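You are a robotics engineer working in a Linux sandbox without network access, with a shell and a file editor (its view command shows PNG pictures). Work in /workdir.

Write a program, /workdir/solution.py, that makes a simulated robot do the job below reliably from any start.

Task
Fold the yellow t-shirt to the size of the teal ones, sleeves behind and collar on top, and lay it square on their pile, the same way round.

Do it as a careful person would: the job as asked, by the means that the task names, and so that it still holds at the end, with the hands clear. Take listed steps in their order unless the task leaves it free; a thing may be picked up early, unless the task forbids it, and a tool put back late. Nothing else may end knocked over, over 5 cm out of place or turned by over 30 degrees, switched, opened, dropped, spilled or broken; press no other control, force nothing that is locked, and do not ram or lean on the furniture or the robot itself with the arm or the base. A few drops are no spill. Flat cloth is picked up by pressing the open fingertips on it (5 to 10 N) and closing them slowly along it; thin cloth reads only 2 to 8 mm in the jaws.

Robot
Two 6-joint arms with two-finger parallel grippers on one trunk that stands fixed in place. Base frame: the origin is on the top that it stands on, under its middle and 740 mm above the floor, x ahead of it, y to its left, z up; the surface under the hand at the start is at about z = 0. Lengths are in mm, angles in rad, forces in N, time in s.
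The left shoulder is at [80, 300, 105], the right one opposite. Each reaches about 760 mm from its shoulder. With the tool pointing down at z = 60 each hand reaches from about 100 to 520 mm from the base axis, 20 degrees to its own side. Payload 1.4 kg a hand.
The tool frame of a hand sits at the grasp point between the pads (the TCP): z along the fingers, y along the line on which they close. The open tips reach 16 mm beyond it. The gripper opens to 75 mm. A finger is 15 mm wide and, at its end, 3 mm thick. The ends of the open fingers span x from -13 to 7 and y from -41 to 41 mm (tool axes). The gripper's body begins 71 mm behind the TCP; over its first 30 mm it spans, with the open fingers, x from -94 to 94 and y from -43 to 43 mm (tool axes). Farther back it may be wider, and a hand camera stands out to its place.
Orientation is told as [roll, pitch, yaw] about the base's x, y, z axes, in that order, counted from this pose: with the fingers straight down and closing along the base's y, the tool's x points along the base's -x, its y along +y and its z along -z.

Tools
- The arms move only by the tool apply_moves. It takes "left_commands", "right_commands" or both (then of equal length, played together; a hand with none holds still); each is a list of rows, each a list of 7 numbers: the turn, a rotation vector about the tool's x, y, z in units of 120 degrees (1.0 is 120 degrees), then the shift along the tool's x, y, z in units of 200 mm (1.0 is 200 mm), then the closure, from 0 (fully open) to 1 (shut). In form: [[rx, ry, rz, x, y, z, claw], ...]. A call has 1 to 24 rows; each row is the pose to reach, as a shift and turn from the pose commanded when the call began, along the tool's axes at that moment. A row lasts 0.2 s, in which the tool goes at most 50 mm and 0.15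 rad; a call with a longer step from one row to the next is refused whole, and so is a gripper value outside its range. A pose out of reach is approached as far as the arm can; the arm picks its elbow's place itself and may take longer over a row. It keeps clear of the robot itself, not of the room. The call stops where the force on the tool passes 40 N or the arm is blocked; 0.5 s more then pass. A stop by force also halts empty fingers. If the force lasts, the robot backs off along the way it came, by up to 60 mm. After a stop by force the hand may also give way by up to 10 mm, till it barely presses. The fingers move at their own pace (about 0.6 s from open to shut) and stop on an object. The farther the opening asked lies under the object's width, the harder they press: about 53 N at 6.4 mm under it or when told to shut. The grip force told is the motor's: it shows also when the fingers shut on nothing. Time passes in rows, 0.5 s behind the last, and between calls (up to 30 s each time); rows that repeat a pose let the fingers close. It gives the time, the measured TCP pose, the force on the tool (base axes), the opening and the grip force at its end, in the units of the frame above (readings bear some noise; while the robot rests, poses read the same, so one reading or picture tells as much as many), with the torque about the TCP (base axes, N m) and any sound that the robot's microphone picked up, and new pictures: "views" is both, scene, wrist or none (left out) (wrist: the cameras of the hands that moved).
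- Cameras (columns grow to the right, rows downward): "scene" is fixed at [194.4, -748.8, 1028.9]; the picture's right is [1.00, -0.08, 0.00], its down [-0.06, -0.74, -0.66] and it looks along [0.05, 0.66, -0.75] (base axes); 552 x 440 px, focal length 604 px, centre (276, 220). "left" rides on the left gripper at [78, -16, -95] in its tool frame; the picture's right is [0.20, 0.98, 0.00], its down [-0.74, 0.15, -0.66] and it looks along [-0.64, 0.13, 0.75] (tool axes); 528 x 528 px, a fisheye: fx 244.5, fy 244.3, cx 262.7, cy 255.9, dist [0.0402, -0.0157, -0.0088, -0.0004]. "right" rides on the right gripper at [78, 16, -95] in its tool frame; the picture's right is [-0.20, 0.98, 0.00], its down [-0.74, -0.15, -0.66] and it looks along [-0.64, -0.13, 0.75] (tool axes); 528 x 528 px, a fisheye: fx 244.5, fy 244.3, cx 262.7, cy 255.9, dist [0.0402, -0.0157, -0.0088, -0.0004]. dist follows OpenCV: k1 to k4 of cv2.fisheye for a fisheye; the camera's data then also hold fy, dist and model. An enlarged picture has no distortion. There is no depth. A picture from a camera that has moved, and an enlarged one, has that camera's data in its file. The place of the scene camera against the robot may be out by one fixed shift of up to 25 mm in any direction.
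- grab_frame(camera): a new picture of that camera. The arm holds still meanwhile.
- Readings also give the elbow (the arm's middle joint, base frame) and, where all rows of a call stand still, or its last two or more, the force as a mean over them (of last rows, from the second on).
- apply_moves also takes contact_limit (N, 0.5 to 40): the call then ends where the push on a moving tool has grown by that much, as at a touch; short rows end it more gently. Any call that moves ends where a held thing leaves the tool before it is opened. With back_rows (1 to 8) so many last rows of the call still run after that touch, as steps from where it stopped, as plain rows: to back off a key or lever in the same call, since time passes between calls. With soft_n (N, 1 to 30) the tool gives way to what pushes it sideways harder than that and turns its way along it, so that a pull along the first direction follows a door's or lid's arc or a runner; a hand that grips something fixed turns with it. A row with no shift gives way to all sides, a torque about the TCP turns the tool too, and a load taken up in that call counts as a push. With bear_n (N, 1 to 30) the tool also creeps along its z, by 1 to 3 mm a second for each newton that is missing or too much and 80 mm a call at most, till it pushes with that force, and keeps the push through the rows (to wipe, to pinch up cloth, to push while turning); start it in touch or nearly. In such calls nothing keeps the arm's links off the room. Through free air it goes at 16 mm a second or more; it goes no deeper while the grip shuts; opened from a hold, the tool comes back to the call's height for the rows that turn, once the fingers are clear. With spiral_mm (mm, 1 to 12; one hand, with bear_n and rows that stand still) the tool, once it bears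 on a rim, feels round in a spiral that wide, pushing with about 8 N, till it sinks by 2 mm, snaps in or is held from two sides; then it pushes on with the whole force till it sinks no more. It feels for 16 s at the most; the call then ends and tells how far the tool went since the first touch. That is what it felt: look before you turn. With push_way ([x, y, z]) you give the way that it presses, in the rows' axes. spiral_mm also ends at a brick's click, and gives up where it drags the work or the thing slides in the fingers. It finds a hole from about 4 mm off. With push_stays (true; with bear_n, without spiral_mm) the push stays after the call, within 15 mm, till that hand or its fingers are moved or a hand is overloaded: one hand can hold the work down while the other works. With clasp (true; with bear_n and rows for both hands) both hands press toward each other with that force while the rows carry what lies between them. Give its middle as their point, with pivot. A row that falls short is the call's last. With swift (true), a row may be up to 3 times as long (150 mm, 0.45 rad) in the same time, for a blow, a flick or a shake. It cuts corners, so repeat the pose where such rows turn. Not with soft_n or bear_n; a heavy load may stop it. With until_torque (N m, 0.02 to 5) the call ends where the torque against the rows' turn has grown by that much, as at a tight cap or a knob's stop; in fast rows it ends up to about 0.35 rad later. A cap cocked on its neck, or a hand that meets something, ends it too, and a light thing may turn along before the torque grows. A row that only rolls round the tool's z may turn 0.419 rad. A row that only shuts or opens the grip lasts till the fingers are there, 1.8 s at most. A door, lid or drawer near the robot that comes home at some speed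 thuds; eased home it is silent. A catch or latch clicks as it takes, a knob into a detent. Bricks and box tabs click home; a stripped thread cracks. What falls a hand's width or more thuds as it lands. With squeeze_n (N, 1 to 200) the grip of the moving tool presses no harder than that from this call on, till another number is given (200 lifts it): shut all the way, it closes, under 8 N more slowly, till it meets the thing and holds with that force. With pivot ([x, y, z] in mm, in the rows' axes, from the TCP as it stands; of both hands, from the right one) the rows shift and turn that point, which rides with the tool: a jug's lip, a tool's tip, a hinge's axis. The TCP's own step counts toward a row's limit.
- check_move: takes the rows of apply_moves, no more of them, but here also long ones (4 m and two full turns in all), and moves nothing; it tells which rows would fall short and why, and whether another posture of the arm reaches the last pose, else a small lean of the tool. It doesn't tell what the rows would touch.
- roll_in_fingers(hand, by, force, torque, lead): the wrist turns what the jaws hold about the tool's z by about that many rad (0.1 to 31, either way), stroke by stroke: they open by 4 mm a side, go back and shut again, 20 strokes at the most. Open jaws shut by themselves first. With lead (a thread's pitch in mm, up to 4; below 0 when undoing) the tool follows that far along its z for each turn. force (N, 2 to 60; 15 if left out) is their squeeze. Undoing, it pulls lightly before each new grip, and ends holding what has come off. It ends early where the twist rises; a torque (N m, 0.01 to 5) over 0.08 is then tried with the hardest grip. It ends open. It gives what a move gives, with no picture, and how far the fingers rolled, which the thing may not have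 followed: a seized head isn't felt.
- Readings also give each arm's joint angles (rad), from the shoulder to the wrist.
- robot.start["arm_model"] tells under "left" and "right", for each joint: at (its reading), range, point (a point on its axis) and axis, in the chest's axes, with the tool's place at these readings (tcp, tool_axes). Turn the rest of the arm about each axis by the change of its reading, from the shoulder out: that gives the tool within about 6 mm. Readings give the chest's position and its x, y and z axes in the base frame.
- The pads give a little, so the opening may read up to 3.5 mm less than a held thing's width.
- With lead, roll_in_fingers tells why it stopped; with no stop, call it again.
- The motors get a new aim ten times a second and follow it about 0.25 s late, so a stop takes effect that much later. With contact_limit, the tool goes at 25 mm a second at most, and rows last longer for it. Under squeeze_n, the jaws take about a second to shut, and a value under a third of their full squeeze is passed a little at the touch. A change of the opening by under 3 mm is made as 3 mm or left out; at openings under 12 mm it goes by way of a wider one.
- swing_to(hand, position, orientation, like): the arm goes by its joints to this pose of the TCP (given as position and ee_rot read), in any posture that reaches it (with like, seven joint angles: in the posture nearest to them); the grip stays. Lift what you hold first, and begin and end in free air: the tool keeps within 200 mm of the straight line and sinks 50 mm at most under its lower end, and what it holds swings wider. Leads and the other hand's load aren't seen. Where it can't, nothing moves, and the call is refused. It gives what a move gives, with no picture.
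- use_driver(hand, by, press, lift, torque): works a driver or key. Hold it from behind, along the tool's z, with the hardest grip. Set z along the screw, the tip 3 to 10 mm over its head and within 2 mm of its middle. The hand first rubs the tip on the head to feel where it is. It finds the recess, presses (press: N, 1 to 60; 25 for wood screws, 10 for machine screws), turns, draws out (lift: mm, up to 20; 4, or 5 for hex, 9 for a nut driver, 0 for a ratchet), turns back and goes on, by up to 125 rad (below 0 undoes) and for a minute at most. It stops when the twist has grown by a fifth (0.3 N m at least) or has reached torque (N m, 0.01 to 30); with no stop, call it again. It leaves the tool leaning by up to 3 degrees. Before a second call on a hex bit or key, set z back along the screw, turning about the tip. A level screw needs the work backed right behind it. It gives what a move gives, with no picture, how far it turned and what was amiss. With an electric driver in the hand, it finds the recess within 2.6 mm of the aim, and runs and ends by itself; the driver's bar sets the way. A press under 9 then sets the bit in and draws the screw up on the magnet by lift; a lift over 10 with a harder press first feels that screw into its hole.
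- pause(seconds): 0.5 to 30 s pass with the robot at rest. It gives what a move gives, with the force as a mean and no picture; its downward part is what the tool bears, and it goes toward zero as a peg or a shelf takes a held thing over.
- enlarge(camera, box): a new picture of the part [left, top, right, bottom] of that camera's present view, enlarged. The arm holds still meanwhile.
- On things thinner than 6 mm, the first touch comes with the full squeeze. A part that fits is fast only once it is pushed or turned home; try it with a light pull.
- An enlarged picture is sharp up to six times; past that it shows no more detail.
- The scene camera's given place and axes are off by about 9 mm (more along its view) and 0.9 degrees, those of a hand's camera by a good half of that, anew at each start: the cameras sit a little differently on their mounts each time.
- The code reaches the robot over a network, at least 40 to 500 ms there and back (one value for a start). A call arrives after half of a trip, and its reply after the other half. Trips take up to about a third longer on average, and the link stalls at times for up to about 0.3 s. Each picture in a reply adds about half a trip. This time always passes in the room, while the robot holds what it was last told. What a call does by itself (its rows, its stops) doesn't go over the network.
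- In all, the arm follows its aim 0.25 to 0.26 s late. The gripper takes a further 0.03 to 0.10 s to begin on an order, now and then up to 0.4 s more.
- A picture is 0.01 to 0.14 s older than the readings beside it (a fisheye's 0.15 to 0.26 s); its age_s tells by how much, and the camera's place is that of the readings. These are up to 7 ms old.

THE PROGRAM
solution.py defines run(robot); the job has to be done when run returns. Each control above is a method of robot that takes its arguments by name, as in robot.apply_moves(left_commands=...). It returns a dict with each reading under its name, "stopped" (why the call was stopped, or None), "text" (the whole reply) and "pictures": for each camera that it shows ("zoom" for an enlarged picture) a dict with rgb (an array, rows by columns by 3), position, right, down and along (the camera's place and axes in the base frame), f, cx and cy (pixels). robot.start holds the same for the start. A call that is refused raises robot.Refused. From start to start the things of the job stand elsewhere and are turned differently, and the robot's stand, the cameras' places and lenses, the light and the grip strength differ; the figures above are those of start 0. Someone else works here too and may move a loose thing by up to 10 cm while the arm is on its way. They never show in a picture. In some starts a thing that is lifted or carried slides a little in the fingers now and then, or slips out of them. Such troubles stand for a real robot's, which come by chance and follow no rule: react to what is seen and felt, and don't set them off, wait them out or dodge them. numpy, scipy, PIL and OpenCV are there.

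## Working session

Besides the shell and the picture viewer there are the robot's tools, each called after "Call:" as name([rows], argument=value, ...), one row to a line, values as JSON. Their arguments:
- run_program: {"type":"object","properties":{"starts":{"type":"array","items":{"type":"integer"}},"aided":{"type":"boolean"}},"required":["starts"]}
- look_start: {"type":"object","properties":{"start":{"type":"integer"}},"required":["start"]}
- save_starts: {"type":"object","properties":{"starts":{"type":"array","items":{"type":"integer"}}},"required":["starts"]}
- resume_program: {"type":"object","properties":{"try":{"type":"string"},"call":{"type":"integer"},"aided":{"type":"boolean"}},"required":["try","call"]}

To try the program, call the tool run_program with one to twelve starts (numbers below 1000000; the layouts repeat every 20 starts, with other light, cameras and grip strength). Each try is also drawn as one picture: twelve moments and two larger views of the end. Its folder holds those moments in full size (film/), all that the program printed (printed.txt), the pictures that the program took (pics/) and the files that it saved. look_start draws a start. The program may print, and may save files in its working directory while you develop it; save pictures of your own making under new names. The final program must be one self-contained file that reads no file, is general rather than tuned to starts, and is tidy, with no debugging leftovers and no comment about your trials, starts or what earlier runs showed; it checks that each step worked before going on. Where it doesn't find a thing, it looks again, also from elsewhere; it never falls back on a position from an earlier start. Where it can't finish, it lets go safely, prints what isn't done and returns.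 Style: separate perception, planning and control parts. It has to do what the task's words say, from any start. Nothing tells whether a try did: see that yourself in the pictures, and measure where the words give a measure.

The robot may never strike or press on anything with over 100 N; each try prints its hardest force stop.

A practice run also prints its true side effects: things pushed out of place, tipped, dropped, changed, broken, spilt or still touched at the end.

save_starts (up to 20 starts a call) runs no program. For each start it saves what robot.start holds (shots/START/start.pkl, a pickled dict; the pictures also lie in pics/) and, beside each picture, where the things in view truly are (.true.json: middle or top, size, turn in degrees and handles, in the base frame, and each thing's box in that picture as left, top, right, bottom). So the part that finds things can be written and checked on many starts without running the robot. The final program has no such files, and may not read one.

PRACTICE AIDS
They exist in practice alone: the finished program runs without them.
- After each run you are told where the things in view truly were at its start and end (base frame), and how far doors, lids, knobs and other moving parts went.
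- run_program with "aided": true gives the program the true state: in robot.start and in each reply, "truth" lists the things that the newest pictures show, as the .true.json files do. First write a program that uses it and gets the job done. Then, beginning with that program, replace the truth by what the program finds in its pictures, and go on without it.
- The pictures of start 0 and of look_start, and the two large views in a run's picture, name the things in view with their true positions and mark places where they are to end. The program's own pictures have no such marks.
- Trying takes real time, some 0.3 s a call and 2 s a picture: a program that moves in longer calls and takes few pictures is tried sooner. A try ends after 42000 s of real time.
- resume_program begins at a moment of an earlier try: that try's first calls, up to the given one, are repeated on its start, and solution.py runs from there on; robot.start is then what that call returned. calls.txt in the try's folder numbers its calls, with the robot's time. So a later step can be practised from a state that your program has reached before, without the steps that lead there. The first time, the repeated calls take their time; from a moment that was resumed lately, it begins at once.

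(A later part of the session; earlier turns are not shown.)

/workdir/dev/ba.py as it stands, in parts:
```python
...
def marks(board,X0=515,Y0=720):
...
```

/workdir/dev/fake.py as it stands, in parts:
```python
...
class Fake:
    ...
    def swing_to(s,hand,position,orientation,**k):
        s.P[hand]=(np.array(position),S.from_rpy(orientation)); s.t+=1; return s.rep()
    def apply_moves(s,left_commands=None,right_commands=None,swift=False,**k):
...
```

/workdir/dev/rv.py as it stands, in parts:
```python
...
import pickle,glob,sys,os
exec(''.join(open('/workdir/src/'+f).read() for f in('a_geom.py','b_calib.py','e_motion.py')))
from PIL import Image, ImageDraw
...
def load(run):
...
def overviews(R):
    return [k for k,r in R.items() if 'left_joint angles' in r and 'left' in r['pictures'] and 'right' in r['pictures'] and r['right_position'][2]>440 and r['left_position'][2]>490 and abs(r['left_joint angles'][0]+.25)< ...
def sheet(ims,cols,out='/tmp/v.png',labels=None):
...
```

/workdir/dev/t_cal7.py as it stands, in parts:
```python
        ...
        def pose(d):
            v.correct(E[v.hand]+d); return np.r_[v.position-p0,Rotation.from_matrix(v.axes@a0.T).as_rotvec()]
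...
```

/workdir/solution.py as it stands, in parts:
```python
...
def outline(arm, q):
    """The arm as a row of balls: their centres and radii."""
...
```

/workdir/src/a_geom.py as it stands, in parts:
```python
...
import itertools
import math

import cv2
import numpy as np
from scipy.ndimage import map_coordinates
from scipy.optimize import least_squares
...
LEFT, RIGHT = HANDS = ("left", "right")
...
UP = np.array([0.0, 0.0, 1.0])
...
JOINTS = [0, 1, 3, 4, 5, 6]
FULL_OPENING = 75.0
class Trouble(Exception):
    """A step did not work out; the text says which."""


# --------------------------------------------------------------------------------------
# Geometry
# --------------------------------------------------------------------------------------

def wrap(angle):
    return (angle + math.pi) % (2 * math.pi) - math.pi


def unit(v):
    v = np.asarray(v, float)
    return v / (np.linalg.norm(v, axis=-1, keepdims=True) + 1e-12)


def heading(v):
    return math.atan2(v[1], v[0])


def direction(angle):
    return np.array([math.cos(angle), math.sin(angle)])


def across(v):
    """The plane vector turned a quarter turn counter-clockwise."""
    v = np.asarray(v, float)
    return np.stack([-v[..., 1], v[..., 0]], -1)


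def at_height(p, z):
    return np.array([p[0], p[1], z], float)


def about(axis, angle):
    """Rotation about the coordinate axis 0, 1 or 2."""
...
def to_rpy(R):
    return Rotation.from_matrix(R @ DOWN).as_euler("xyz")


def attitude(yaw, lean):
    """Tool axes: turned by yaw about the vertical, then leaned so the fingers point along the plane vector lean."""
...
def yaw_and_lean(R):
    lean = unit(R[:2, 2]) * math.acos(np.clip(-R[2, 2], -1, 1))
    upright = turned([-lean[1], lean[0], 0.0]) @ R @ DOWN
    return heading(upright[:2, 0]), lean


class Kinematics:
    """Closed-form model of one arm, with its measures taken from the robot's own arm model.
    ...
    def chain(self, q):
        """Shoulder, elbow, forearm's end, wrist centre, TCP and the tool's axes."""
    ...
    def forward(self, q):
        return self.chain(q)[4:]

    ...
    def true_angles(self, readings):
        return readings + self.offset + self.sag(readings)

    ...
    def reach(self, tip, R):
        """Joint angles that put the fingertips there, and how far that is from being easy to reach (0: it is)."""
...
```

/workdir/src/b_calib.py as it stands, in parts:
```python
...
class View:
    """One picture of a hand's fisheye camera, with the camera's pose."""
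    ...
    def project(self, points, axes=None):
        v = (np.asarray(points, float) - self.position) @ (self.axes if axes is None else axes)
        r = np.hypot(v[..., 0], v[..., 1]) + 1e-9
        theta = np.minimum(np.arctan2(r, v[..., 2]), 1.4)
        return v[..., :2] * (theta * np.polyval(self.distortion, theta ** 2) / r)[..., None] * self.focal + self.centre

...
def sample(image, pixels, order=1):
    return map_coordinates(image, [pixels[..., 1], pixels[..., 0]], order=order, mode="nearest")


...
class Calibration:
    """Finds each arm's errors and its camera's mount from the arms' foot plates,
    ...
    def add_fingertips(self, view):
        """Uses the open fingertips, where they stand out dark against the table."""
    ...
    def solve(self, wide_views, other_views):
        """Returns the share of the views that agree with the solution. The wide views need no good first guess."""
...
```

View /tmp/v.png

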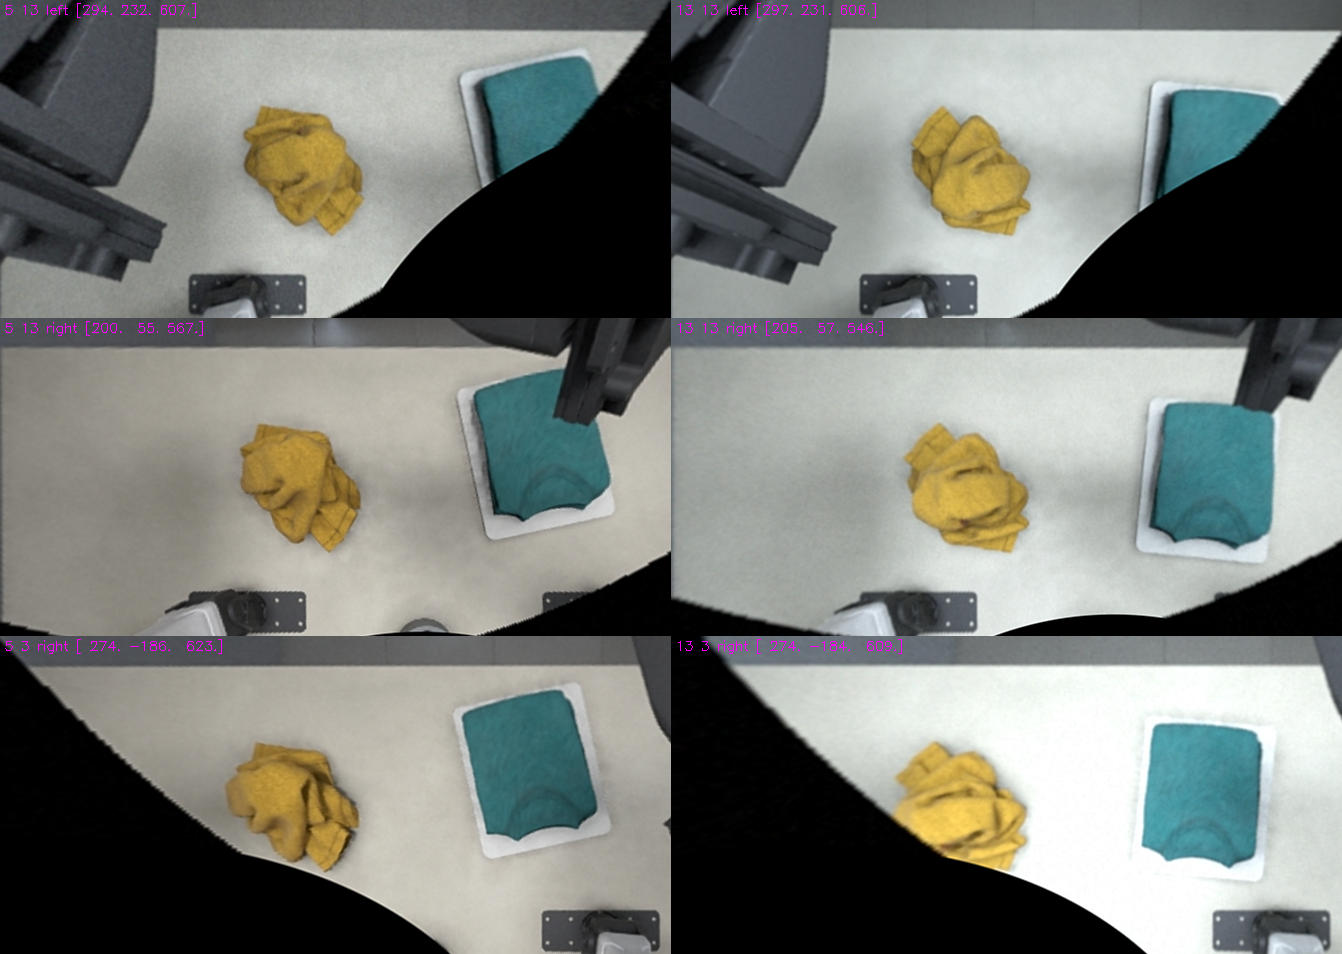

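```bash
cd /workdir; cat > src/e_motion.py <<'E'
# --------------------------------------------------------------------------------------
# Planning: arm paths
# --------------------------------------------------------------------------------------

ROLL_LIMIT = 1.95
HOVER = 45.0
SAFE_GAP = 28.0

# An arm's hull as rods: link (upper arm, forearm, wrist, tool), both ends in that link's axes, radius.
HULL = np.array([[0, -5, 0, -5, -5, 0, 260, 50], [1, -75, 45, 5, -60, 0, 250, 50],
                 [2, 20, -5, 0, 75, 0, -55, 30], [2, 75, 5, -80, -10, 5, -60, 30],
                 [3, -35, -25, -140, -95, 0, -110, 6], [3, -100, 25, -60, 85, -35, -110, 5],
                 [3, 95, -5, -105, 55, -10, -160, 4], [3, -10, 10, 20, -60, -5, -100, 5],
                 [3, -90, -45, -65, -15, 55, -65, 7], [3, -15, -50, -70, 0, -20, 16, 5],
                 [3, 5, 40, -60, -5, 30, 16, 4]])
BALLS = np.linspace(HULL[:, 1:4], HULL[:, 4:7], 5, axis=1).reshape(-1, 3)
BALL_LINKS, BALL_RADII = np.repeat(HULL[:, 0], 5), np.repeat(HULL[:, 7], 5)


def hull(arm, q):
    """Centres of the balls that cover an arm in this posture."""
    shoulder, elbow, knuckle, _, tcp, tool = arm.chain(q)
    turn = about(2, -arm.side * q[0])
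    pitches = np.cumsum(q[1:4]) - (0, 0, math.pi)
    axes = np.array([turn @ about(1, pitch) for pitch in pitches] + [tool]) * (1, arm.side, 1)
    return np.array([shoulder, elbow, knuckle, tcp])[BALL_LINKS] + np.einsum("nij,nj->ni", axes[BALL_LINKS], BALLS)


def gap_between(left, right):
    """The least gap between two arms' hulls, over any number of moments."""
    squares = (left ** 2).sum(-1)[..., None] + (right ** 2).sum(-1)[..., None, :] - 2 * left @ right.swapaxes(-1, -2)
    return (np.sqrt(np.maximum(squares, 0)) - BALL_RADII[:, None] - BALL_RADII).min()


def gap_to_trunk(arm, balls):
    """The least gap of the wrist and hand to the trunk's pole and to the arm's own shoulder."""
    outer, radii = balls[..., BALL_LINKS > 1, :], BALL_RADII[BALL_LINKS > 1]
    pole = np.linalg.norm(outer[..., :2], axis=-1) - 35
    shoulder = np.hypot(np.linalg.norm(outer[..., :2] - arm.base, axis=-1), np.maximum(outer[..., 2] - 200, 0)) - 40
    return (np.minimum(pole, shoulder) - radii).min()


def free_pose(arm, point, yaw):
    """Joint angles for a point in free air, with the least lean that reaches it."""
    azimuth = arm.azimuth(point)
    leans = np.arange(0.0, 2.2, 0.04)
    yaw = azimuth + np.clip(wrap(yaw - azimuth), -ROLL_LIMIT, ROLL_LIMIT)
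    q, strain = arm.reach(point, attitude(yaw, leans[:, None] * direction(azimuth)))
    return q[np.argmin(100 * strain + leans)]


def sweep(arm, points, yaws, leans):
    """Joint path through dense points. The tool keeps the given leans, but for what reach demands on top.

    Also returns the path's cost."""
    radial = unit(points[:, :2] - arm.base)
    extra = 0.06 * np.arange(-12, 37)
    cost = 100 * arm.reach(points[:, None], attitude(yaws[:, None], leans[:, None] + extra[:, None] * radial[:, None]))[1]
    cost += 0.04 * np.abs(extra) * (1 + 20 * (points[:, 2:] < points[-1, 2] + 15))
    change = 10 * (extra[:, None] - extra) ** 2
    total, back = 1e6 * np.abs(extra), []
    for row in cost[1:]:
        options = total + change
        back.append(options.argmin(1))
        total = options.min(1) + row
    chosen = [total.argmin()]
    for step in reversed(back):
        chosen.append(step[chosen[-1]])
    smooth = np.convolve(np.pad(extra[chosen[::-1]], 1, "edge"), np.ones(3) / 3, "valid")
    path, strain = arm.reach(points, attitude(yaws, leans + smooth[:, None] * radial))
    return path, 0.02 * total.min() + 100 * max(strain.max() - 0.03, 0)


@dataclass
class Bar:
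    """The line between the two hands' fingertips, as a station on their way."""
    middle: np.ndarray
    z: float
    heading: float  # from the right hand to the left
    span: float
    pace: float = 0.8  # on the way here
    rest: int = 0  # rows to wait here

    @classmethod
    def between(cls, points, z, **more):
        line = points[LEFT] - points[RIGHT]
        return cls((points[LEFT] + points[RIGHT]) / 2, z, heading(line), float(np.linalg.norm(line)), **more)

    def end(self, hand):
        return np.asarray(self.middle) + direction(self.heading) * self.span / (2 if hand == LEFT else -2)


class Course:
    """Joint paths for both hands from a pinch at the first station through all the others.

    The jaws close across the bar, or as nearly so as reach and the other arm allow."""

    def __init__(self, kinematics, stations, swerves=(0.0, 0.35, -0.35, 0.7, -0.7)):
        self.kinematics, self.stations = kinematics, stations
        table = np.array([[*s.middle, s.z, s.heading, s.span] for s in stations])
        table[:, 3] = np.unwrap(table[:, 3])
        counts = np.ceil(np.linalg.norm(np.diff(table, axis=0) * (1, 1, 1, 200, 0.5), axis=1) / 18 + 1e-6).astype(int)
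        self.marks = np.r_[0, np.cumsum(counts)]
        self.table = np.array([np.interp(np.arange(self.marks[-1] + 1), self.marks, column) for column in table.T]).T
        options = {hand: sorted(self._options(hand, swerves), key=lambda option: option[0]) for hand in HANDS}
        self.cost, best = math.inf, None
        for left, right in sorted(itertools.product(*options.values()), key=lambda pair: pair[0][0] + pair[1][0]):
            if left[0] + right[0] >= self.cost:
                break
            gap = gap_between(left[3], right[3])
            cost = left[0] + right[0] + max(SAFE_GAP + 10 - gap, 0) ** 2 / 100
            if cost < self.cost:
                self.cost, self.gap, best = cost, gap, (left, right)
        if self.cost > 12:
            raise OutOfReach("the hands cannot take the cloth that way")
        self.paths = {hand: option[1] for hand, option in zip(HANDS, best)}
        self.hover = {hand: option[2] for hand, option in zip(HANDS, best)}

    def _options(self, hand, swerves):
        """Yields cost, path, hovering posture and hull along the way for each way to hold this hand."""
        arm, table = self.kinematics[hand], self.table
        inward = np.c_[np.cos(table[:, 3]), np.sin(table[:, 3])] * (-1 if hand == LEFT else 1)
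        points = np.c_[table[:, :2] - inward * table[:, 4:] / 2, table[:, 2]]
        azimuth = np.arctan2(*(points[:, :2] - arm.base).T[::-1])
        settled = np.clip(np.arange(len(points)) / 8, 0, 1)[:, None]
        for flip, swerve, spread in itertools.product((0, math.pi), swerves, (0.0, 0.3, 0.6)):
            yaw = table[0, 3] + flip + swerve
            roll = wrap(yaw - azimuth[0]) + table[:, 3] - table[0, 3] - (azimuth - azimuth[0])
            held = np.clip(roll, -ROLL_LIMIT, ROLL_LIMIT)
            leans = np.linspace(-0.75, 0.75, 31)[:, None] * direction(yaw)
            axes = attitude(yaw, leans)
            hovers, strain = arm.reach(points[0] + HOVER * UP, axes)
            strain += arm.reach(points[0], axes)[1]
            k = np.argmin(100 * strain + np.linalg.norm(leans - spread * inward[0], axis=1))
            if strain[k] > 0.02 or held[0] != roll[0]:
                continue
            path, cost = sweep(arm, points, azimuth + held, (1 - settled) * leans[k] + settled * spread * inward)
            balls = np.array([hull(arm, q) for q in (hovers[k], *path[::3], path[-1])])
            cost += 2 * swerve ** 2 + 1.5 * (leans[k] ** 2).sum() + 0.3 * spread + 2 * (roll - held)[-1] ** 2
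            yield cost + max(SAFE_GAP - gap_to_trunk(arm, balls), 0) ** 2 / 100, path, hovers[k], balls

    def leg(self, k):
        """The paths from station k - 1 to station k."""
        return {hand: path[self.marks[k - 1] + 1:self.marks[k] + 1] for hand, path in self.paths.items()}


def free_way(kinematics, starts, goals, park):
    """Postures to pass, along straight lines in joint space, so that the arms keep clear and the hands stay high."""
    def margin(way):
        hulls, lowest = {}, math.inf
        for hand, arm in kinematics.items():
            stops = [posture[hand] for posture in (starts, *way)]
            path = np.vstack([np.linspace(a, b, 12) for a, b in zip(stops, stops[1:])])
            hulls[hand] = np.array([hull(arm, q) for q in path])
            heights = hulls[hand][:, BALL_LINKS == 3, 2].min(1)
            lowest = min(lowest, heights.min() - min(heights[0], heights[-1], 90) + SAFE_GAP + 10,
                         gap_to_trunk(arm, hulls[hand]) + 10)
        return min(lowest, gap_between(hulls[LEFT], hulls[RIGHT]))

    ways = [[goals]]
    for first, second in (HANDS, HANDS[::-1]):
        ways.append([{first: goals[first], second: starts[second]}, goals])
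    for first, second in (HANDS, HANDS[::-1]):
        aside = {first: starts[first], second: park}
        ways.append([aside, {first: goals[first], second: park}, goals])
    margins = []
    for way in ways:
        margins.append(margin(way))
        if margins[-1] > SAFE_GAP - 5:
            break
    return ways[int(np.argmax(margins))]


E
cat > src/g_control.py <<'E'
# --------------------------------------------------------------------------------------
# Control
# --------------------------------------------------------------------------------------

class Arms:
    """Plays joint paths on the two arms. Paths are queued as rows and sent together."""

    ROW_STEP, ROW_TURN, ROWS_PER_CALL = 47.0, 0.14, 24

    def __init__(self, robot):
        self.robot, self.reply = robot, robot.start
        chest = np.array(robot.start["chest position"])
        self.kinematics = {hand: Kinematics(robot.start["arm_model"][hand], chest) for hand in HANDS}
        self.sent = {hand: self.readings(hand) for hand in HANDS}
        self.rows = {hand: [np.r_[self.sent[hand], FULL_OPENING]] for hand in HANDS}  # readings to reach, opening
        self.swift = False
        self.in_step = False  # whether self.sent is exactly what the robot was last told

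    def readings(self, hand):
        return np.array(self.reply[hand + "_joint angles"])[JOINTS]

    def tip(self, hand):
        """Where the fingertips are."""
        arm = self.kinematics[hand]
        return arm.tip(arm.true_angles(self.readings(hand)))

    def width(self, hand):
        return self.reply[hand + "_gripper_width"]

    def aims(self):
        """The joint angles at the end of what is queued."""
        return {hand: arm.true_angles(self.rows[hand][-1][:6]) for hand, arm in self.kinematics.items()}

    def queue(self, paths, pace=1.0, opening=None, least=1):
        """Adds rows along dense joint paths of equal length; pace 1 is the fastest plain move."""
        paths = {hand: np.array([self.rows[hand][-1][:6], *map(self.kinematics[hand].readings_for, path)])
                 for hand, path in paths.items()}
        effort = 1e-6
        for hand, path in paths.items():
            places, axes = map(np.array, zip(*map(self.kinematics[hand].nominal.forward, path)))
            turns = Rotation.from_matrix(axes[:-1].transpose(0, 2, 1) @ axes[1:]).magnitude()
            steps = np.linalg.norm(np.diff(places, axis=0), axis=1)
            effort = np.maximum(effort, np.maximum(steps / (self.ROW_STEP * pace),
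                                                   turns / (self.ROW_TURN * max(pace, 1))))
        effort = np.r_[0, np.cumsum(effort)]
        share = np.linspace(0, 1, max(math.ceil(effort[-1]), least) + 1)[1:]
        for hand in HANDS:
            last = self.rows[hand][-1]
            rows = np.tile(last, (len(share), 1))
            if hand in paths:
                rows[:, :6] = np.array([np.interp(share * effort[-1], effort, joint) for joint in paths[hand].T]).T
                if opening is not None:
                    rows[:, 6] += share * (opening - last[6])
            self.rows[hand] += list(rows)
        self.swift |= pace > 1

    def wait(self, rows):
        for hand in HANDS:
            self.rows[hand] += self.rows[hand][-1:] * rows

    def travel(self, goals, pace=2.4, opening=None, least=1):
        """Goes to postures along straight lines in joint space."""
        aims = self.aims()
        self.queue({hand: np.linspace(aims[hand], q, 17)[1:] for hand, q in goals.items()}, pace, opening, least)

    def shift(self, shifts, pace=0.5, opening=None, least=1):
        """Shifts the fingertips a short way; the tools lean outward where reach demands it."""
        paths = {}
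        for hand, q in self.aims().items():
            if hand in shifts:
                arm = self.kinematics[hand]
                yaw, lean = yaw_and_lean(arm.forward(q)[1])
                points = arm.tip(q) + np.linspace(0, 1, 9)[:, None] * shifts[hand]
                azimuth = np.arctan2(*(points[:, :2] - arm.base).T[::-1])
                roll = wrap(yaw - azimuth[0])
                yaws = azimuth + np.clip(roll + azimuth[0] - azimuth, min(roll, -ROLL_LIMIT), max(roll, ROLL_LIMIT))
                paths[hand] = sweep(arm, points, yaws, np.tile(lean, (9, 1)))[0][1:]
        self.queue(paths, pace, opening, least)

    def send(self, **options):
        """Plays what is queued and returns why that was cut short, or None."""
        queued, self.rows = self.rows, {hand: rows[-1:] for hand, rows in self.rows.items()}
        swift, self.swift = self.swift, False
        count = len(queued[LEFT]) - 1
        parts = np.array_split(np.arange(1, count + 1), math.ceil(count / self.ROWS_PER_CALL))
        for part in parts:
            commands = {hand + "_commands": [self._command(hand, queued[hand][k]) for k in part] for hand in HANDS}
            self.reply = self.robot.apply_moves(swift=swift, **commands, **(options if part is parts[-1] else {}))
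            self.sent = {hand: queued[hand][part[-1]][:6] for hand in HANDS}
            short = "a hand fell short of its aim" if "out of reach" in self.reply["text"] else None
            if self.reply["stopped"] or short:
                self.in_step = False
                for hand in HANDS:
                    self.sent[hand] = self.readings(hand)
                    self.rows[hand] = [np.r_[self.sent[hand], self.width(hand) if self.width(hand) > 15 else 0.0]]
                return self.reply["stopped"] or short
        return None

    def _command(self, hand, row):
        (place, axes), (goal, goal_axes) = map(self.kinematics[hand].nominal.forward, (self.sent[hand], row[:6]))
        turn = Rotation.from_matrix(axes.T @ goal_axes).as_rotvec() / math.radians(120)
        closure = float(np.clip(1 - row[6] / FULL_OPENING, 0, 1))
        return [*turn.tolist(), *(axes.T @ (goal - place) / 200).tolist(), closure]

    def fall_in_step(self):
        """Repeats the present aim as an absolute command, so that later relative ones start from a known pose."""
        for hand in HANDS:
            place, axes = self.kinematics[hand].nominal.forward(self.sent[hand])
            self.reply = self.robot.swing_to(hand=hand, position=place.tolist(), orientation=to_rpy(axes).tolist())
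        self.in_step = True


E
cat > src/h_skills.py <<'E'
PARK = np.array([-0.6, -0.3, 1.3, 1.4, 1.57, 0.0])
OWN_SIDE_VIEWS = np.array([[-0.2, -0.25, 1.95, 1.32, 1.11, 0.83], [-0.08, -0.08, 0.71, 1.44, 1.12, 1.94]])
CROSS_VIEWS = np.array([[1.17, -0.26, 2.11, 1.24, 2.22, -1.47], [1.0, 0.19, 1.5, 0.54, 1.16, -0.72],
                        [0.98, 0.17, 1.37, 1.31, 1.28, 1.48], [0.87, 0.21, 0.65, 1.2, 1.46, 1.93]])
OVERVIEW = {LEFT: np.array([-0.25, -0.08, 0.71, 1.44, 1.12, 1.94]), RIGHT: CROSS_VIEWS[-1]}
PILE_VIEW = {LEFT: OVERVIEW[LEFT], RIGHT: OWN_SIDE_VIEWS[-1]}


class Skills:
    """Looking, pinching, carrying and letting go."""

    PINCH_FORCE = 8.0

    def __init__(self, robot):
        self.arms = Arms(robot)
        self.kinematics = self.arms.kinematics
        self.calibration = Calibration(self.kinematics)

    def raw_view(self, hand):
        return View(self.arms.reply, hand, self.kinematics[hand])

    def calibrate(self):
        """Takes the calibration's pictures and returns the share of them that agree with its solution."""
        arms = self.arms
        for hand in HANDS:
            self.calibration.add_fingertips(self.raw_view(hand))
        postures = [{hand: view for hand in HANDS} for view in OWN_SIDE_VIEWS]
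        for hand, other in (HANDS, HANDS[::-1]):
            postures += [{hand: view, other: PARK} for view in CROSS_VIEWS]
        wide, others = [], []
        for posture in postures:
            arms.travel({hand: self.kinematics[hand].true_angles(q) for hand, q in posture.items()}, opening=0.0)
            arms.wait(3)
            arms.send(views="wrist")
            for hand, q in posture.items():
                if q is not PARK:
                    (wide if q[2] < 1.0 else others).append(self.raw_view(hand))
        arms.fall_in_step()
        return self.calibration.solve(wide, others)

    def go(self, goals, opening):
        for posture in free_way(self.kinematics, self.arms.aims(), goals, PARK):
            self.arms.travel(posture, opening=opening)

    def views(self):
        return {hand: self.calibration.view(self.arms.reply, hand) for hand in HANDS}

    def look(self, posture=OVERVIEW, views="wrist"):
        self.go({hand: self.kinematics[hand].true_angles(q) for hand, q in posture.items()}, 0.0)
        self.arms.wait(3)
        self.arms.send(views=views)
        return self.views()

    def hover(self, course, opening, views="wrist"):
        high = {}
        for hand, arm in self.kinematics.items():
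            yaw, lean = yaw_and_lean(arm.forward(course.hover[hand])[1])
            points = arm.tip(course.hover[hand]) + np.linspace(0, 90, 6)[:, None] * UP
            high[hand] = sweep(arm, points, np.full(6, yaw), np.tile(lean, (6, 1)))[0][-1]
        self.go(high, opening)
        self.arms.travel(course.hover, pace=1.2)
        self.arms.wait(2)
        return self.arms.send(views=views)

    def pinch(self, course, force=PINCH_FORCE, **options):
        """Presses the open fingertips on the cloth and closes them along it."""
        arms = self.arms
        touch = {hand: path[0] for hand, path in course.paths.items()}
        give = {hand: self.kinematics[hand].give(q, -force * UP) for hand, q in touch.items()}
        arms.travel(touch, pace=0.5)
        arms.travel({hand: touch[hand] + give[hand] for hand in HANDS}, pace=0.4)
        arms.wait(2)
        arms.travel({hand: touch[hand] + 0.8 * give[hand] for hand in HANDS}, pace=1, opening=0.0, least=4)
        arms.wait(2)
        stopped = arms.send(**options)
        if not stopped:
            arms.travel(touch, pace=1)
        return stopped

    def follow(self, course, first=1, last=None):
        """Queues the legs to these stations."""
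        for k in range(first, len(course.stations) if last is None else last + 1):
            self.arms.queue(course.leg(k), course.stations[k].pace)
            self.arms.wait(course.stations[k].rest)

    def release(self, onward, opening=28.0, stroke=35.0):
        """Lets go, and strokes the pinched pleats flat by moving on just above the cloth."""
        arms = self.arms
        arms.travel(arms.aims(), pace=1, opening=opening)
        arms.wait(1)
        if stroke:
            arms.shift({hand: at_height(stroke * onward, 0.0) for hand in HANDS}, pace=0.3)
        arms.shift({hand: 30 * UP for hand in HANDS}, pace=0.4)
        arms.shift({hand: 90 * UP for hand in HANDS}, pace=1)


E
python3 - <<'E'
s=open('/workdir/src/a_geom.py').read()
s=s.replace('import math\n','import math\nfrom dataclasses import dataclass, replace\n')
s=s.replace('''says which."""
''','''says which."""


class OutOfReach(Trouble):
    """The arms cannot do what was planned."""
''')
open('/workdir/src/a_geom.py','w').write(s)
E
cat > src/c_percept.py <<'E'

# --------------------------------------------------------------------------------------
# Perception: the shirt and the pile
# --------------------------------------------------------------------------------------

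class TopView:
    """Hand-camera pictures laid on a level plane, one cell for each CELL mm; rows run along x, columns along y."""

    CELL = 1.5
    CORNER = np.array([10.0, -480.0])
    SHAPE = (380, 800)

    def __init__(self, views, z=0.0, strict=False):
        """With strict, a cell counts as yellow only if it does in every view: tall folds then cast no false outline."""
        cells = self.place(np.stack(np.indices(self.SHAPE), -1))
        points = np.dstack([cells, np.full(self.SHAPE, z)])
        colours, weights = [], []
        for view in views:
            pixels = view.project(points).astype(np.float32)
            seen = cv2.remap(view.hidden, pixels, None, cv2.INTER_NEAREST, borderValue=1) == 0
            colour = cv2.remap(view.rgb, pixels, None, cv2.INTER_LINEAR).astype(np.float32)
            grey = colour[seen & (np.ptp(colour, axis=2) < 0.3 * colour.max(2)) & (colour.min(2) > 90)]
            colours.append(colour / (np.median(grey, 0) if len(grey) > 500 else 200.0))
            rays = points - view.position
            weights.append(seen * (1e5 * np.abs(rays[..., 2]) / np.linalg.norm(rays, axis=2) ** 3) ** 2)
        colours, weights = np.array(colours), np.array(weights)
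        self.seen = weights.sum(0) > 0
        self.colour = (colours * weights[..., None]).sum(0) / (weights.sum(0)[..., None] + 1e-12)
        self.yellow = self._yellow(self.colour)
        if strict:
            self.yellow = np.where(weights > 0, self._yellow(colours), self.yellow).min(0)

    @staticmethod
    def _yellow(colour):
        r, g, b = np.moveaxis(colour, -1, 0)
        return (np.minimum((r + g) / 2, r) - b) / (np.maximum(r, g) + 0.1)

    def place(self, cells):
        return self.CORNER + self.CELL * np.asarray(cells)

    def at(self, image, points):
        return sample(image, ((np.asarray(points) - self.CORNER) / self.CELL)[..., ::-1])

    def shirt(self):
        return self._shape(self.yellow, 0.3)

    def pile(self):
        r, g, b = np.moveaxis(self.colour, -1, 0)
        return self._shape((np.minimum(g, 1.3 * b) - r - 2 * np.maximum(b - 1.15 * g, 0)) / (g + 0.1), 0.3)

    def printed(self):
        """Places of the cells that show the red print on the shirt's front."""
        r, g, b = np.moveaxis(self.colour, -1, 0)
        return self.place(np.argwhere((g < 0.6 * r) & (b < 0.6 * r) & (r > 0.35)))

    def _shape(self, score, level):
        """The largest patch where the score passes the level, or None."""
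        mask = (cv2.GaussianBlur(score.astype(np.float32), (0, 0), 0.7) > level).astype(np.uint8)
        mask = cv2.morphologyEx(mask, cv2.MORPH_CLOSE, np.ones((3, 3)))
        contours = cv2.findContours(mask, cv2.RETR_EXTERNAL, cv2.CHAIN_APPROX_NONE)[0]
        largest = max(contours, key=cv2.contourArea, default=None)
        if largest is None or cv2.contourArea(largest) * self.CELL ** 2 < 5000:
            return None
        return Outline(self.place(largest[:, 0, ::-1]))


class Outline:
    """A closed outline, counter-clockwise, with a point every STEP mm."""

    STEP = 2.0

    def __init__(self, points):
        points = gaussian_filter1d(np.asarray(points, float), 1.2, axis=0, mode="wrap")
        signed = np.sum(across(points) * np.roll(points, -1, 0)) / 2
        points = np.vstack([points, points[:1]])[::1 if signed > 0 else -1]
        gone = np.r_[0, np.cumsum(np.linalg.norm(np.diff(points, axis=0), axis=1))]
        self.points = np.array([np.interp(np.arange(0, gone[-1], self.STEP), gone, c) for c in points.T]).T
        self.normals = -across(unit(np.roll(self.points, -3, 0) - np.roll(self.points, 3, 0)))
        self.area = abs(signed)

    def depth(self, point):
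        """How far inside the outline a point lies; negative outside."""
        return cv2.pointPolygonTest(self.points.astype(np.float32), tuple(map(float, point)), True)

    def corners(self, reach=22.0, widest=2.2):
        """Convex corners: their tip, the way into the cloth and their angle."""
        k = round(reach / self.STEP)
        ahead, behind = (unit(np.roll(self.points, s, 0) - self.points) for s in (-k, k))
        angle = np.arctan2((across(ahead) * behind).sum(1), (ahead * behind).sum(1)) % (2 * math.pi)
        tips = np.nonzero((angle == minimum_filter1d(angle, k + 1, mode="wrap")) & (angle < widest))[0]
        return [(self.points[i], unit(ahead[i] + behind[i]), angle[i]) for i in tips]

    def exit(self, origin, way):
        """How far a ray from inside runs till it last leaves the outline."""
        offset = self.points - origin
        side, along = offset @ across(way), offset @ way
        crossings = along[(side * np.roll(side, 1) <= 0) & (along > 0)]
        if not len(crossings):
            raise Trouble("the shirt does not lie where it was laid")
        return crossings.max()

    def side(self, outward, near=None, within=25.0):
        """The straight side that faces about that way: a point on it, its outward normal and its length."""
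        points = self.points[self.normals @ outward > 0.8]
        if near is not None:
            points = points[np.abs((points - near) @ outward) < within]
        if len(points) < 8:
            raise Trouble("the shirt shows no straight edge where one should be")
        normals = np.array([direction(heading(outward) + a) for a in np.linspace(-0.35, 0.35, 71)])
        offsets = points @ normals.T
        support = (np.abs(offsets[:, None] - offsets[::3]) < 3).sum(0)
        i, j = np.unravel_index(support.argmax(), support.shape)
        points = points[np.abs(offsets[:, j] - offsets[3 * i, j]) < 4]
        normal = np.linalg.svd(points - points.mean(0))[2][1]
        return points.mean(0), normal * np.sign(normal @ outward), len(points) * self.STEP


E
sed -i 's/from scipy.ndimage import map_coordinates/from scipy.ndimage import gaussian_filter1d, map_coordinates, minimum_filter1d/' src/a_geom.py
cd dev; sed -i "s/('a_geom.py','b_calib.py','e_motion.py')/('a_geom.py','b_calib.py','c_percept.py','e_motion.py')/" rv.py
cat >> rv.py <<'E'
def show(T,box=(20,560,-130,500),zoom=1,lines=(),dots=()):
    im=np.clip(T.colour*190,0,255).astype(np.uint8); im=np.ascontiguousarray(cv2.resize(im,None,fx=zoom,fy=zoom,interpolation=cv2.INTER_CUBIC))
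    px=lambda p:(((np.asarray(p)[...,:2]-T.CORNER)/T.CELL+.5)*zoom-.5)[...,::-1]
    for l in lines: cv2.polylines(im,[(px(l)*16).round().astype(np.int32)],True,(255,0,0),1,cv2.LINE_AA,4)
    for d in dots: cv2.circle(im,tuple(px(d).round().astype(int).tolist()),3,(0,0,255),-1)
    a,b=px([box[0],box[2]]).astype(int),px([box[1],box[3]]).astype(int)
    return im[max(a[1],0):b[1],max(a[0],0):b[0]][::-1,::-1]
E
python3 - <<'E'
from rv import *
import time
ims=[];L=[]
for n in (5,13,0,1,10,17):
    R,K,C=load(f'006_start{n}'); o=overviews(R)
    for k in o[:2]:
        t=time.time(); T=TopView([C.view(R[k],h) for h in HANDS],strict=k==o[0]); S=T.shirt(); c=S.corners()
        if k==o[0]:
            a,b=max(itertools.combinations(c,2),key=lambda p:np.linalg.norm(p[0][0]-p[1][0])); print(n,a[0]+16*a[1],b[0]+16*b[1],a[2],b[2],len(T.printed()),time.time()-t)
        else: print('   ',len(T.printed()),S.area)
        ims.append(show(T,lines=[S.points],dots=[p+16*w for p,w,_ in c],zoom=.8)); L.append(n)
    T=TopView([C.view(R[3],RIGHT)],z=48); P=T.pile(); print('   pile',cv2.minAreaRect(P.points.astype(np.float32)))
sheet(ims,4,labels=L)
E
```

```text
5 [362.61 266.86] [182.73 159.46] 1.8868103864576862 1.718765749568611 0 0.31926989555358887
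    5 96301.21577878954
   pile ((333.35052490234375, -179.4144287109375), (216.83460998535156, 174.3779754638672), 14.036952018737793)
13 [179.  152.2] [359.32 262.08] 1.8625921172219084 1.7425717980722726 0 0.22869348526000977
    105 96820.82365383301
   pile ((289.72589111328125, -182.62135314941406), (173.41184997558594, 214.03395080566406), 86.10610961914062)
0 [362.54 268.04] [182.41 159.65] 1.8332752660030212 1.742826313548969 0 0.2117011547088623
    0 94543.34003583598
   pile ((308.78228759765625, -190.15045166015625), (213.94078063964844, 173.0124053955078), 2.04361629486084)
1 [179.78 151.29] [359.69 262.08] 1.875722450829254 1.7451105040299495 0 0.22128868103027344
    227 98058.25646019526
   pile ((345.01806640625, -173.57412719726562), (215.30160522460938, 173.24557495117188), 5.708851337432861)
10 [362.89 267.3 ] [182.47 159.54] 1.8377732370834376 1.7588450487583829 0 0.2193448543548584
    0 98563.962128785
   pile ((301.9503173828125, -189.86325073242188), (175.00437927246094, 214.31251525878906), 76.09064483642578)
17 [180.39 152.27] [359.81 262.27] 1.879125123553749 1.7688653498817344 0 0.249298095703125
    208 99711.03878177039
   pile ((333.4622497558594, -177.75), (211.07550048828125, 172.5), -0.0)
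```

View /tmp/v.png

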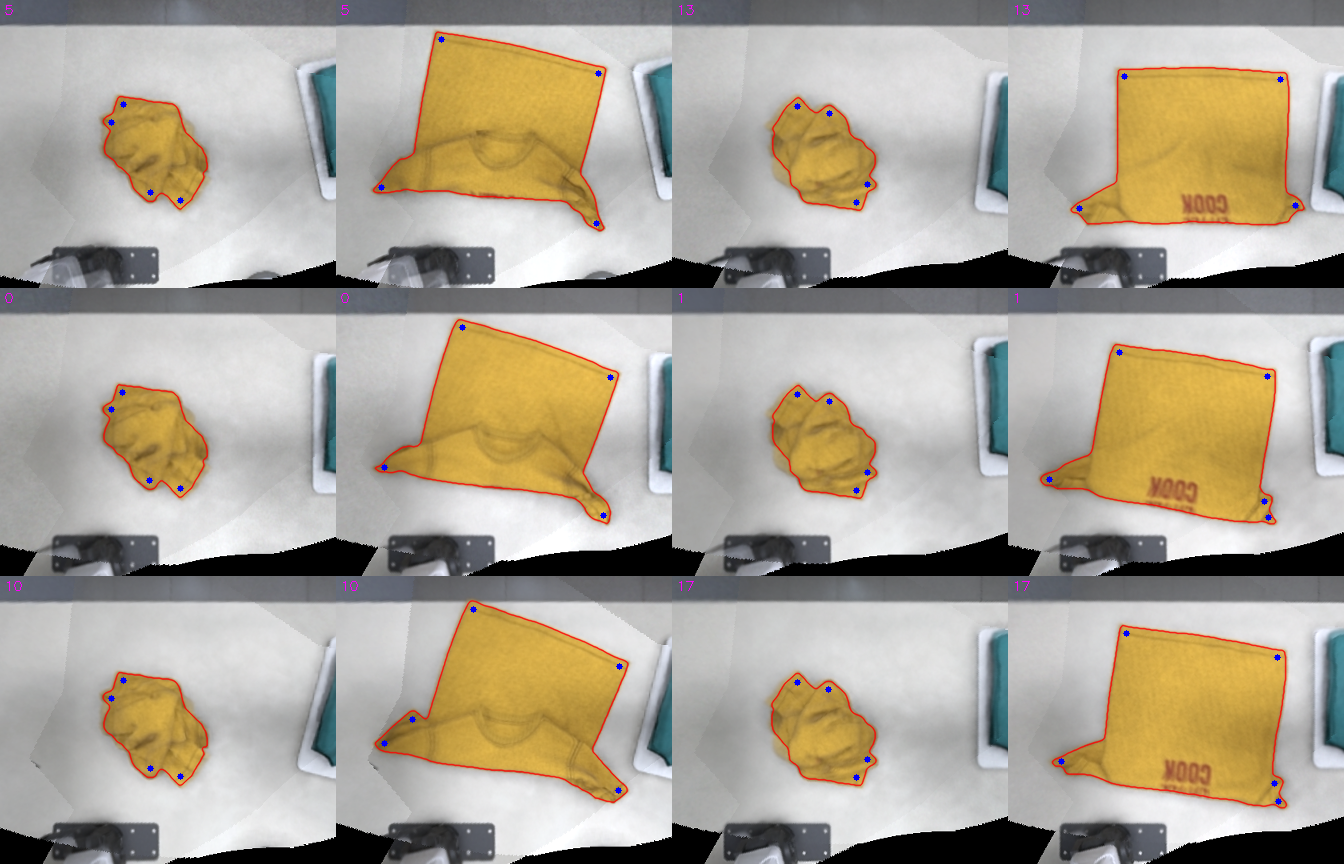

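```bash
cd /workdir; cat >> src/c_percept.py <<'E'
@dataclass
class Oblong:
    """A flat piece of cloth: the middle of its lower end, the way to its collar, its length and its width."""
    foot: np.ndarray
    axis: np.ndarray
    length: float
    width: float

    def at(self, along, leftward=0.0):
        return self.foot + along * self.axis + leftward * across(self.axis)


def oblong_of(outline, axis, foot=None):
    """Fits the two long sides and the lower end of an outline whose collar lies about that way."""
    (a, normal_a, length_a), (b, normal_b, length_b) = (outline.side(s * across(axis)) for s in (1, -1))
    axis = -across(unit(normal_a * length_a - normal_b * length_b))
    end = outline.side(-axis, foot)[0]
    foot = (a + b) / 2 + (end - (a + b) / 2) @ axis * axis
    return Oblong(foot, axis, np.percentile((outline.points - foot) @ axis, 99.5), (a - b) @ across(axis))


def hems_of(outline, shortest=290.0, longest=345.0):
    """Straight edges of about the hem's length between two square corners, as oblongs of no length."""
    found = []
    for (a, into_a, _), (b, into_b, _) in itertools.permutations(outline.corners(reach=40.0, widest=2.1), 2):
        width, along = np.linalg.norm(b - a), unit(b - a)
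        inward = across(along)
        if not shortest < width < longest or min(into_a @ (inward + along), into_b @ (inward - along)) < 1.25:
            continue
        if max(abs(outline.depth(p)) for p in np.linspace(a, b, 12)) < 16:
            found.append(Oblong((a + b) / 2, inward, 0.0, width))
    return found


def pile_of(outline):
    """The top one of the folded shirts; its collar is at the end with the notch."""
    box = cv2.boxPoints(cv2.minAreaRect(outline.points.astype(np.float32))).astype(float)
    lengthwise = max(box[1] - box[0], box[2] - box[1], key=np.linalg.norm)
    notches = {s: outline.depth(box.mean(0) + s * lengthwise / 2) for s in (1, -1)}
    return oblong_of(outline, unit(lengthwise) * min(notches, key=notches.get))


E
cat > src/f_plan.py <<'E'
# --------------------------------------------------------------------------------------
# Planning: the steps of the fold, as stations of the bar between the hands
# --------------------------------------------------------------------------------------

TOUCH, SKIM = 2.0, 7.0  # heights of the fingertips when pinching and when letting go
STROKE = 35.0
INSET = 12.0


def lifted(grip):
    return [grip, replace(grip, z=30.0, pace=0.5)]


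def put_down(last, onward, stroke=STROKE):
    """The last station and the end of the stroke that follows the release."""
    return [replace(last, rest=1), replace(last, middle=last.middle + stroke * onward, pace=0.3)]


def spread_stations(points, span, edge):
    """Hangs the shirt by two corners, then draws it over the table's front edge."""
    grip = Bar.between(points, TOUCH)
    return lifted(grip) + [
        Bar(grip.middle + (40, 0), 200, grip.heading + 0.2, max(grip.span, 280), 1.0),
        Bar((420, 170), 360, 1.5, 380, 1.0), Bar((470, 170), 360, 1.5, span, 1.0, 2),
        Bar((edge + 20, 170), 330, 1.5, span, 1.0), Bar((edge + 20, 170), 210, 1.5, span, 1.0),
        Bar((400, 180), 100, 1.5, span, 0.7), Bar((240, 195), 35, 1.47, span, 0.7),
        *put_down(Bar(np.array([175.0, 200.0]), 12, 1.45, span - 15, 0.7), direction(math.pi), 1.0)]


def hem_grip(hem, left_first):
    """Pinch points at the hem's corners; left_first gives the left hand the corner to the left of the axis."""
    side = (hem.width / 2 - INSET) * (1 if left_first else -1)
    return Bar.between({LEFT: hem.at(INSET, side), RIGHT: hem.at(INSET, -side)}, TOUCH)


def flatten_stations(grip, edge, end=(150.0, 245.0), slant=1.24):
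    """Hangs the shirt by its hem and draws it over the table's front edge till it lies flat, collar away."""
    span = grip.span + 6
    return lifted(grip) + [
        Bar((np.array([400, 140]) + grip.middle) / 2, 230, (grip.heading + 1.5) / 2, span, 1.0),
        Bar((440, 140), 470, 1.5, span, 1.0), Bar((edge + 35, 140), 440, 1.5, span, 1.0, 2),
        Bar((edge + 35, 140), 250, 1.5, span, 1.0), Bar((400, 165), 130, 1.38, span, 0.8),
        Bar((260, 210), 50, slant, span, 0.7),
        *put_down(Bar(np.array(end), SKIM, slant, span - 6, 0.6), direction(slant + math.pi / 2), 20.0)]


def turn_stations(grip):
    """Lays the hem down a quarter turn round, where the hands can take each other's corner."""
    span = grip.span
    return lifted(grip) + [
        Bar((np.array([380, 120]) + grip.middle) / 2, 230, grip.heading + 0.3, span, 1.0),
        Bar((350, 190), 440, 2.5, span, 1.0), Bar((345, 260), 380, 2.9, span, 1.0),
        Bar((345, 260), 170, 2.9, span, 1.0), Bar((335, 170), 50, 3.05, span, 0.8),
        *put_down(Bar(np.array([330.0, 90.0]), SKIM, 3.14, span, 0.7), direction(-math.pi / 2), 20.0)]


def side_fold_stations(grip, beyond, width, bite, drag=50.0, far=450.0, middle=190.0, slack=0.0):
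    """Hangs the face-up shirt from one side's fold line, so that this side falls behind it.

    Then lays the other side down going away, and the middle over it coming back.
    beyond is the breadth of the cloth from the fold line to the far sleeve's tip."""
    span, square = grip.span + 6, math.pi / 2
    hang = beyond - bite + 25
    start = far - (hang - width + bite) - drag
    return lifted(grip) + [
        Bar(grip.middle + (25, 45), 170, (2 * grip.heading + square) / 3, span, 1.0),
        Bar((start + 30, middle), hang, square, span, 1.0), Bar((start, middle), hang, square, span, 0.5, 3),
        Bar((far, middle), width - bite + slack, square, span, 0.5, 1),
        Bar((far - width / 2, middle), width / 2 + 5, square, span, 0.5),
        *put_down(Bar(np.array([far - width + bite, middle]), SKIM + 3, square, span - 6, 0.5), direction(math.pi))]


def half_fold_stations(strip, length, inset=INSET):
    """Lifts the strip at the fold, so that the hem's half falls behind, and lays both halves down collar up."""
    fold, side = strip.length - length, strip.width / 2 - inset
    grip = Bar.between({LEFT: strip.at(fold, -side), RIGHT: strip.at(fold, side)}, TOUCH + 1)
    onward = direction(math.pi / 4)
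    start, slant = np.array([235.0, 20.0]), 3 * math.pi / 4
    span = grip.span + 4
    return lifted(grip) + [
        replace(grip, z=length + 20, span=span, pace=0.7),
        Bar(start, length + 10, slant, span, 0.7, 3), Bar(start + 170 * onward, 60, slant, span, 0.6),
        *put_down(Bar(start + 275 * onward, SKIM + 5, slant, grip.span, 0.6), onward)]


def stack_stations(packet, pile, top, depth, side, bite, stroke):
    """Lifts the packet by its shoulders and draws it onto the pile from the far end."""
    along = packet.length - depth
    grip = Bar.between({LEFT: packet.at(along, -side), RIGHT: packet.at(along, side)}, TOUCH + 2)
    hang, span, square = along - bite, grip.span + 4, heading(pile.axis) - math.pi / 2
    foot = (pile.length - packet.length) / 2
    return lifted(grip) + [
        replace(grip, middle=grip.middle - 70 * packet.axis, z=hang + 20, span=span, pace=0.6),
        Bar(pile.at(-25) + (0, 130), hang + top + 35, (grip.heading + wrap(square)) / 2, span, 0.7),
        Bar(pile.at(-30), hang + top + 25, square, span, 0.6, 2), Bar(pile.at(-30), hang + top - 25, square, span, 0.5),
        Bar(pile.at(foot + 0.65 * hang), top + 50, square, span, 0.5),
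        *put_down(Bar(pile.at(foot + hang), top + SKIM + 5, square, grip.span, 0.4), pile.axis, stroke)]


E
python3 - <<'E'
s=open('/workdir/src/h_skills.py').read()
i=s.index('    def follow(')
s=s[:i]+'''    def follow(self, course, first, last):
        """Queues the legs to these stations."""
        for k in range(first, last + 1):
            self.arms.queue(course.leg(k), course.stations[k].pace)
            self.arms.wait(course.stations[k].rest)

    def release(self, course, opening=28.0):
        """Lets go, and strokes the pinched pleats flat along the course's last leg."""
        arms, last = self.arms, len(course.stations) - 1
        arms.travel(arms.aims(), pace=1, opening=opening)
        arms.wait(1)
        self.follow(course, last, last)
        arms.shift({hand: 30 * UP for hand in HANDS}, pace=0.4)
        arms.shift({hand: 90 * UP for hand in HANDS}, pace=1)


'''
open('/workdir/src/h_skills.py','w').write(s)
E
cd dev; sed -i "s/'c_percept.py','e_motion.py')/'c_percept.py','e_motion.py','f_plan.py')/" rv.py
cat > t_feas.py <<'E'
from rv import *
import time
R,K,C=load('006_start5')
def test(name,st):
    t=time.time()
    try: c=Course(K,st)
    except OutOfReach:
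        c=Course.__new__(Course)
        try: c.__init__(K,st)
        except OutOfReach: pass
        print(name,'FAIL',round(c.cost,1),getattr(c,'gap',None),{h:round(min([o[0] for o in c._options(h,(0,.35,-.35,.7,-.7))],default=-1),1) for h in HANDS}); return
    s=f'{name} cost {c.cost:.2f} gap {c.gap:.0f} t {time.time()-t:.1f}'
    for h in HANDS:
        p=c.paths[h]; yl=[yaw_and_lean(K[h].forward(q)[1]) for q in p]; e=max(np.linalg.norm(K[h].tip(p[m])-at_height(b.end(h),b.z)) for m,b in zip(c.marks,st))
        s+=f' | {h[0]} swerve {wrap(2*(yl[0][0]-st[0].heading))/2:.2f}>{wrap(2*(yl[-1][0]-st[-1].heading))/2:.2f} lean {yl[0][1]} max {max(np.linalg.norm(l) for _,l in yl):.1f} end {yl[-1][1]} trunk {gap_to_trunk(K[h],np.array([hull(K[h],q) for q in p])):.0f} err {e:.0f}'
    print(s); return c
A=np.array
if __name__=='__main__':
  test('A1',spread_stations({LEFT:A([362.,267]),RIGHT:A([182.,159])},465,510))
  for ax in (math.pi,math.pi-.3):
    hem=Oblong(A([440.,170]),direction(ax),0,322); test('X',flatten_stations(hem_grip(hem,False),510)); test('turn',turn_stations(hem_grip(hem,False)))
  hem=Oblong(A([330.,62]),direction(math.pi/2),0,322); test('X2',flatten_stations(hem_grip(hem,False),510))
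  sh=Oblong(A([122.,254]),direction(1.24-math.pi/2),425,322)
  g=Bar.between({LEFT:sh.at(12,-90),RIGHT:sh.at(393,-90)},2); print(g.end(LEFT),g.end(RIGHT)); test('side',side_fold_stations(g,312,181,18))
  strip=Oblong(A([360.,392]),direction(-math.pi/2),425,181); test('half',half_fold_stations(strip,218))
  pk=Oblong(A([235.,20])+293*direction(math.pi/4),-direction(math.pi/4),218,181)
  for c,a in(((289,-183),86),((346,-173),95),((301,-189),77),((334,-180),103),((290,-194),108),((346,-194),77)):
    ax=direction(math.radians(a+90)); test(f'stack{c}',stack_stations(pk,Oblong(A(c)-107*ax,ax,214,174),51,27,76,22,35))
E
python3 t_feas.py
```

```text
A1 cost 0.74 gap 35 t 0.2 | l swerve 0.35>0.35 lean [ 0. -0.] max 0.8 end [-0.  0.] trunk 103 err 0 | r swerve -0.35>-0.35 lean [0.2  0.04] max 1.0 end [-0. -0.] trunk 70 err 0
X cost 1.33 gap 36 t 0.2 | l swerve -0.00>0.00 lean [-0. -0.] max 1.2 end [0. 0.] trunk 48 err 0 | r swerve -0.70>-0.70 lean [0.13 0.15] max 1.4 end [-0.  0.] trunk 23 err 0
turn FAIL 15.4 60.96839838873882 {'left': np.float64(14.6), 'right': np.float64(0.4)}
X cost 1.28 gap 37 t 0.2 | l swerve 0.00>0.00 lean [-0. -0.] max 1.2 end [0. 0.] trunk 48 err 0 | r swerve 0.70>0.70 lean [-0.1   0.23] max 1.3 end [0.1  0.28] trunk 31 err 0
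turn FAIL 12.3 61.13556850631417 {'left': np.float64(11.9), 'right': np.float64(0.4)}
X2 FAIL 18.2 -2.7712434469762712 {'left': np.float64(0.1), 'right': np.float64(1.2)}
[104.12 164.98] [464.46  41.23]
side cost 5.07 gap 139 t 0.1 | l swerve 0.70>0.70 lean [-0.  0.] max 0.7 end [-0. -0.] trunk 10 err 0 | r swerve 0.35>0.64 lean [0.4  0.01] max 0.6 end [-0. -0.] trunk 114 err 0
half cost 8.82 gap 20 t 0.1 | l swerve -0.35>-0.35 lean [ 0.52 -0.19] max 0.6 end [ 0.42 -0.42] trunk 49 err 0 | r swerve 0.70>0.70 lean [0.55 0.47] max 1.0 end [0.51 0.56] trunk 135 err 0
stack(289, -183) cost 1.13 gap 38 t 0.2 | l swerve 0.00>0.00 lean [ 0.42 -0.42] max 0.9 end [-0.04 -0.6 ] trunk 57 err 0 | r swerve 0.35>0.35 lean [-0.14  0.06] max 0.5 end [0.02 0.3 ] trunk 27 err 0
stack(346, -173) cost 1.00 gap 62 t 0.2 | l swerve 0.00>0.00 lean [ 0.21 -0.21] max 0.9 end [ 0.03 -0.3 ] trunk 77 err 0 | r swerve -0.00>0.00 lean [-0.42  0.42] max 0.8 end [-0.05  0.6 ] trunk 95 err 0
stack(301, -189) cost 1.39 gap 38 t 0.2 | l swerve 0.00>0.00 lean [ 0.42 -0.42] max 1.0 end [-0.13 -0.58] trunk 57 err 0 | r swerve 0.35>0.35 lean [-0.14  0.06] max 0.5 end [0.07 0.29] trunk 36 err 0
stack(334, -180) cost 0.99 gap 62 t 0.2 | l swerve 0.00>0.00 lean [ 0.21 -0.21] max 0.8 end [ 0.07 -0.29] trunk 77 err 0 | r swerve -0.00>0.00 lean [-0.42  0.42] max 0.8 end [-0.13  0.58] trunk 109 err 0
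stack(290, -194) cost 0.99 gap 57 t 0.2 | l swerve 0.00>0.00 lean [ 0.21 -0.21] max 0.7 end [ 0.09 -0.29] trunk 77 err 0 | r swerve -0.00>0.00 lean [-0.42  0.42] max 0.8 end [-0.19  0.57] trunk 84 err 0
stack(346, -194) cost 1.06 gap 62 t 0.2 | l swerve 0.00>0.00 lean [ 0.21 -0.21] max 1.0 end [-0.07 -0.29] trunk 77 err 0 | r swerve -0.00>0.17 lean [-0.42  0.42] max 0.8 end [0.13 0.58] trunk 57 err 0
```

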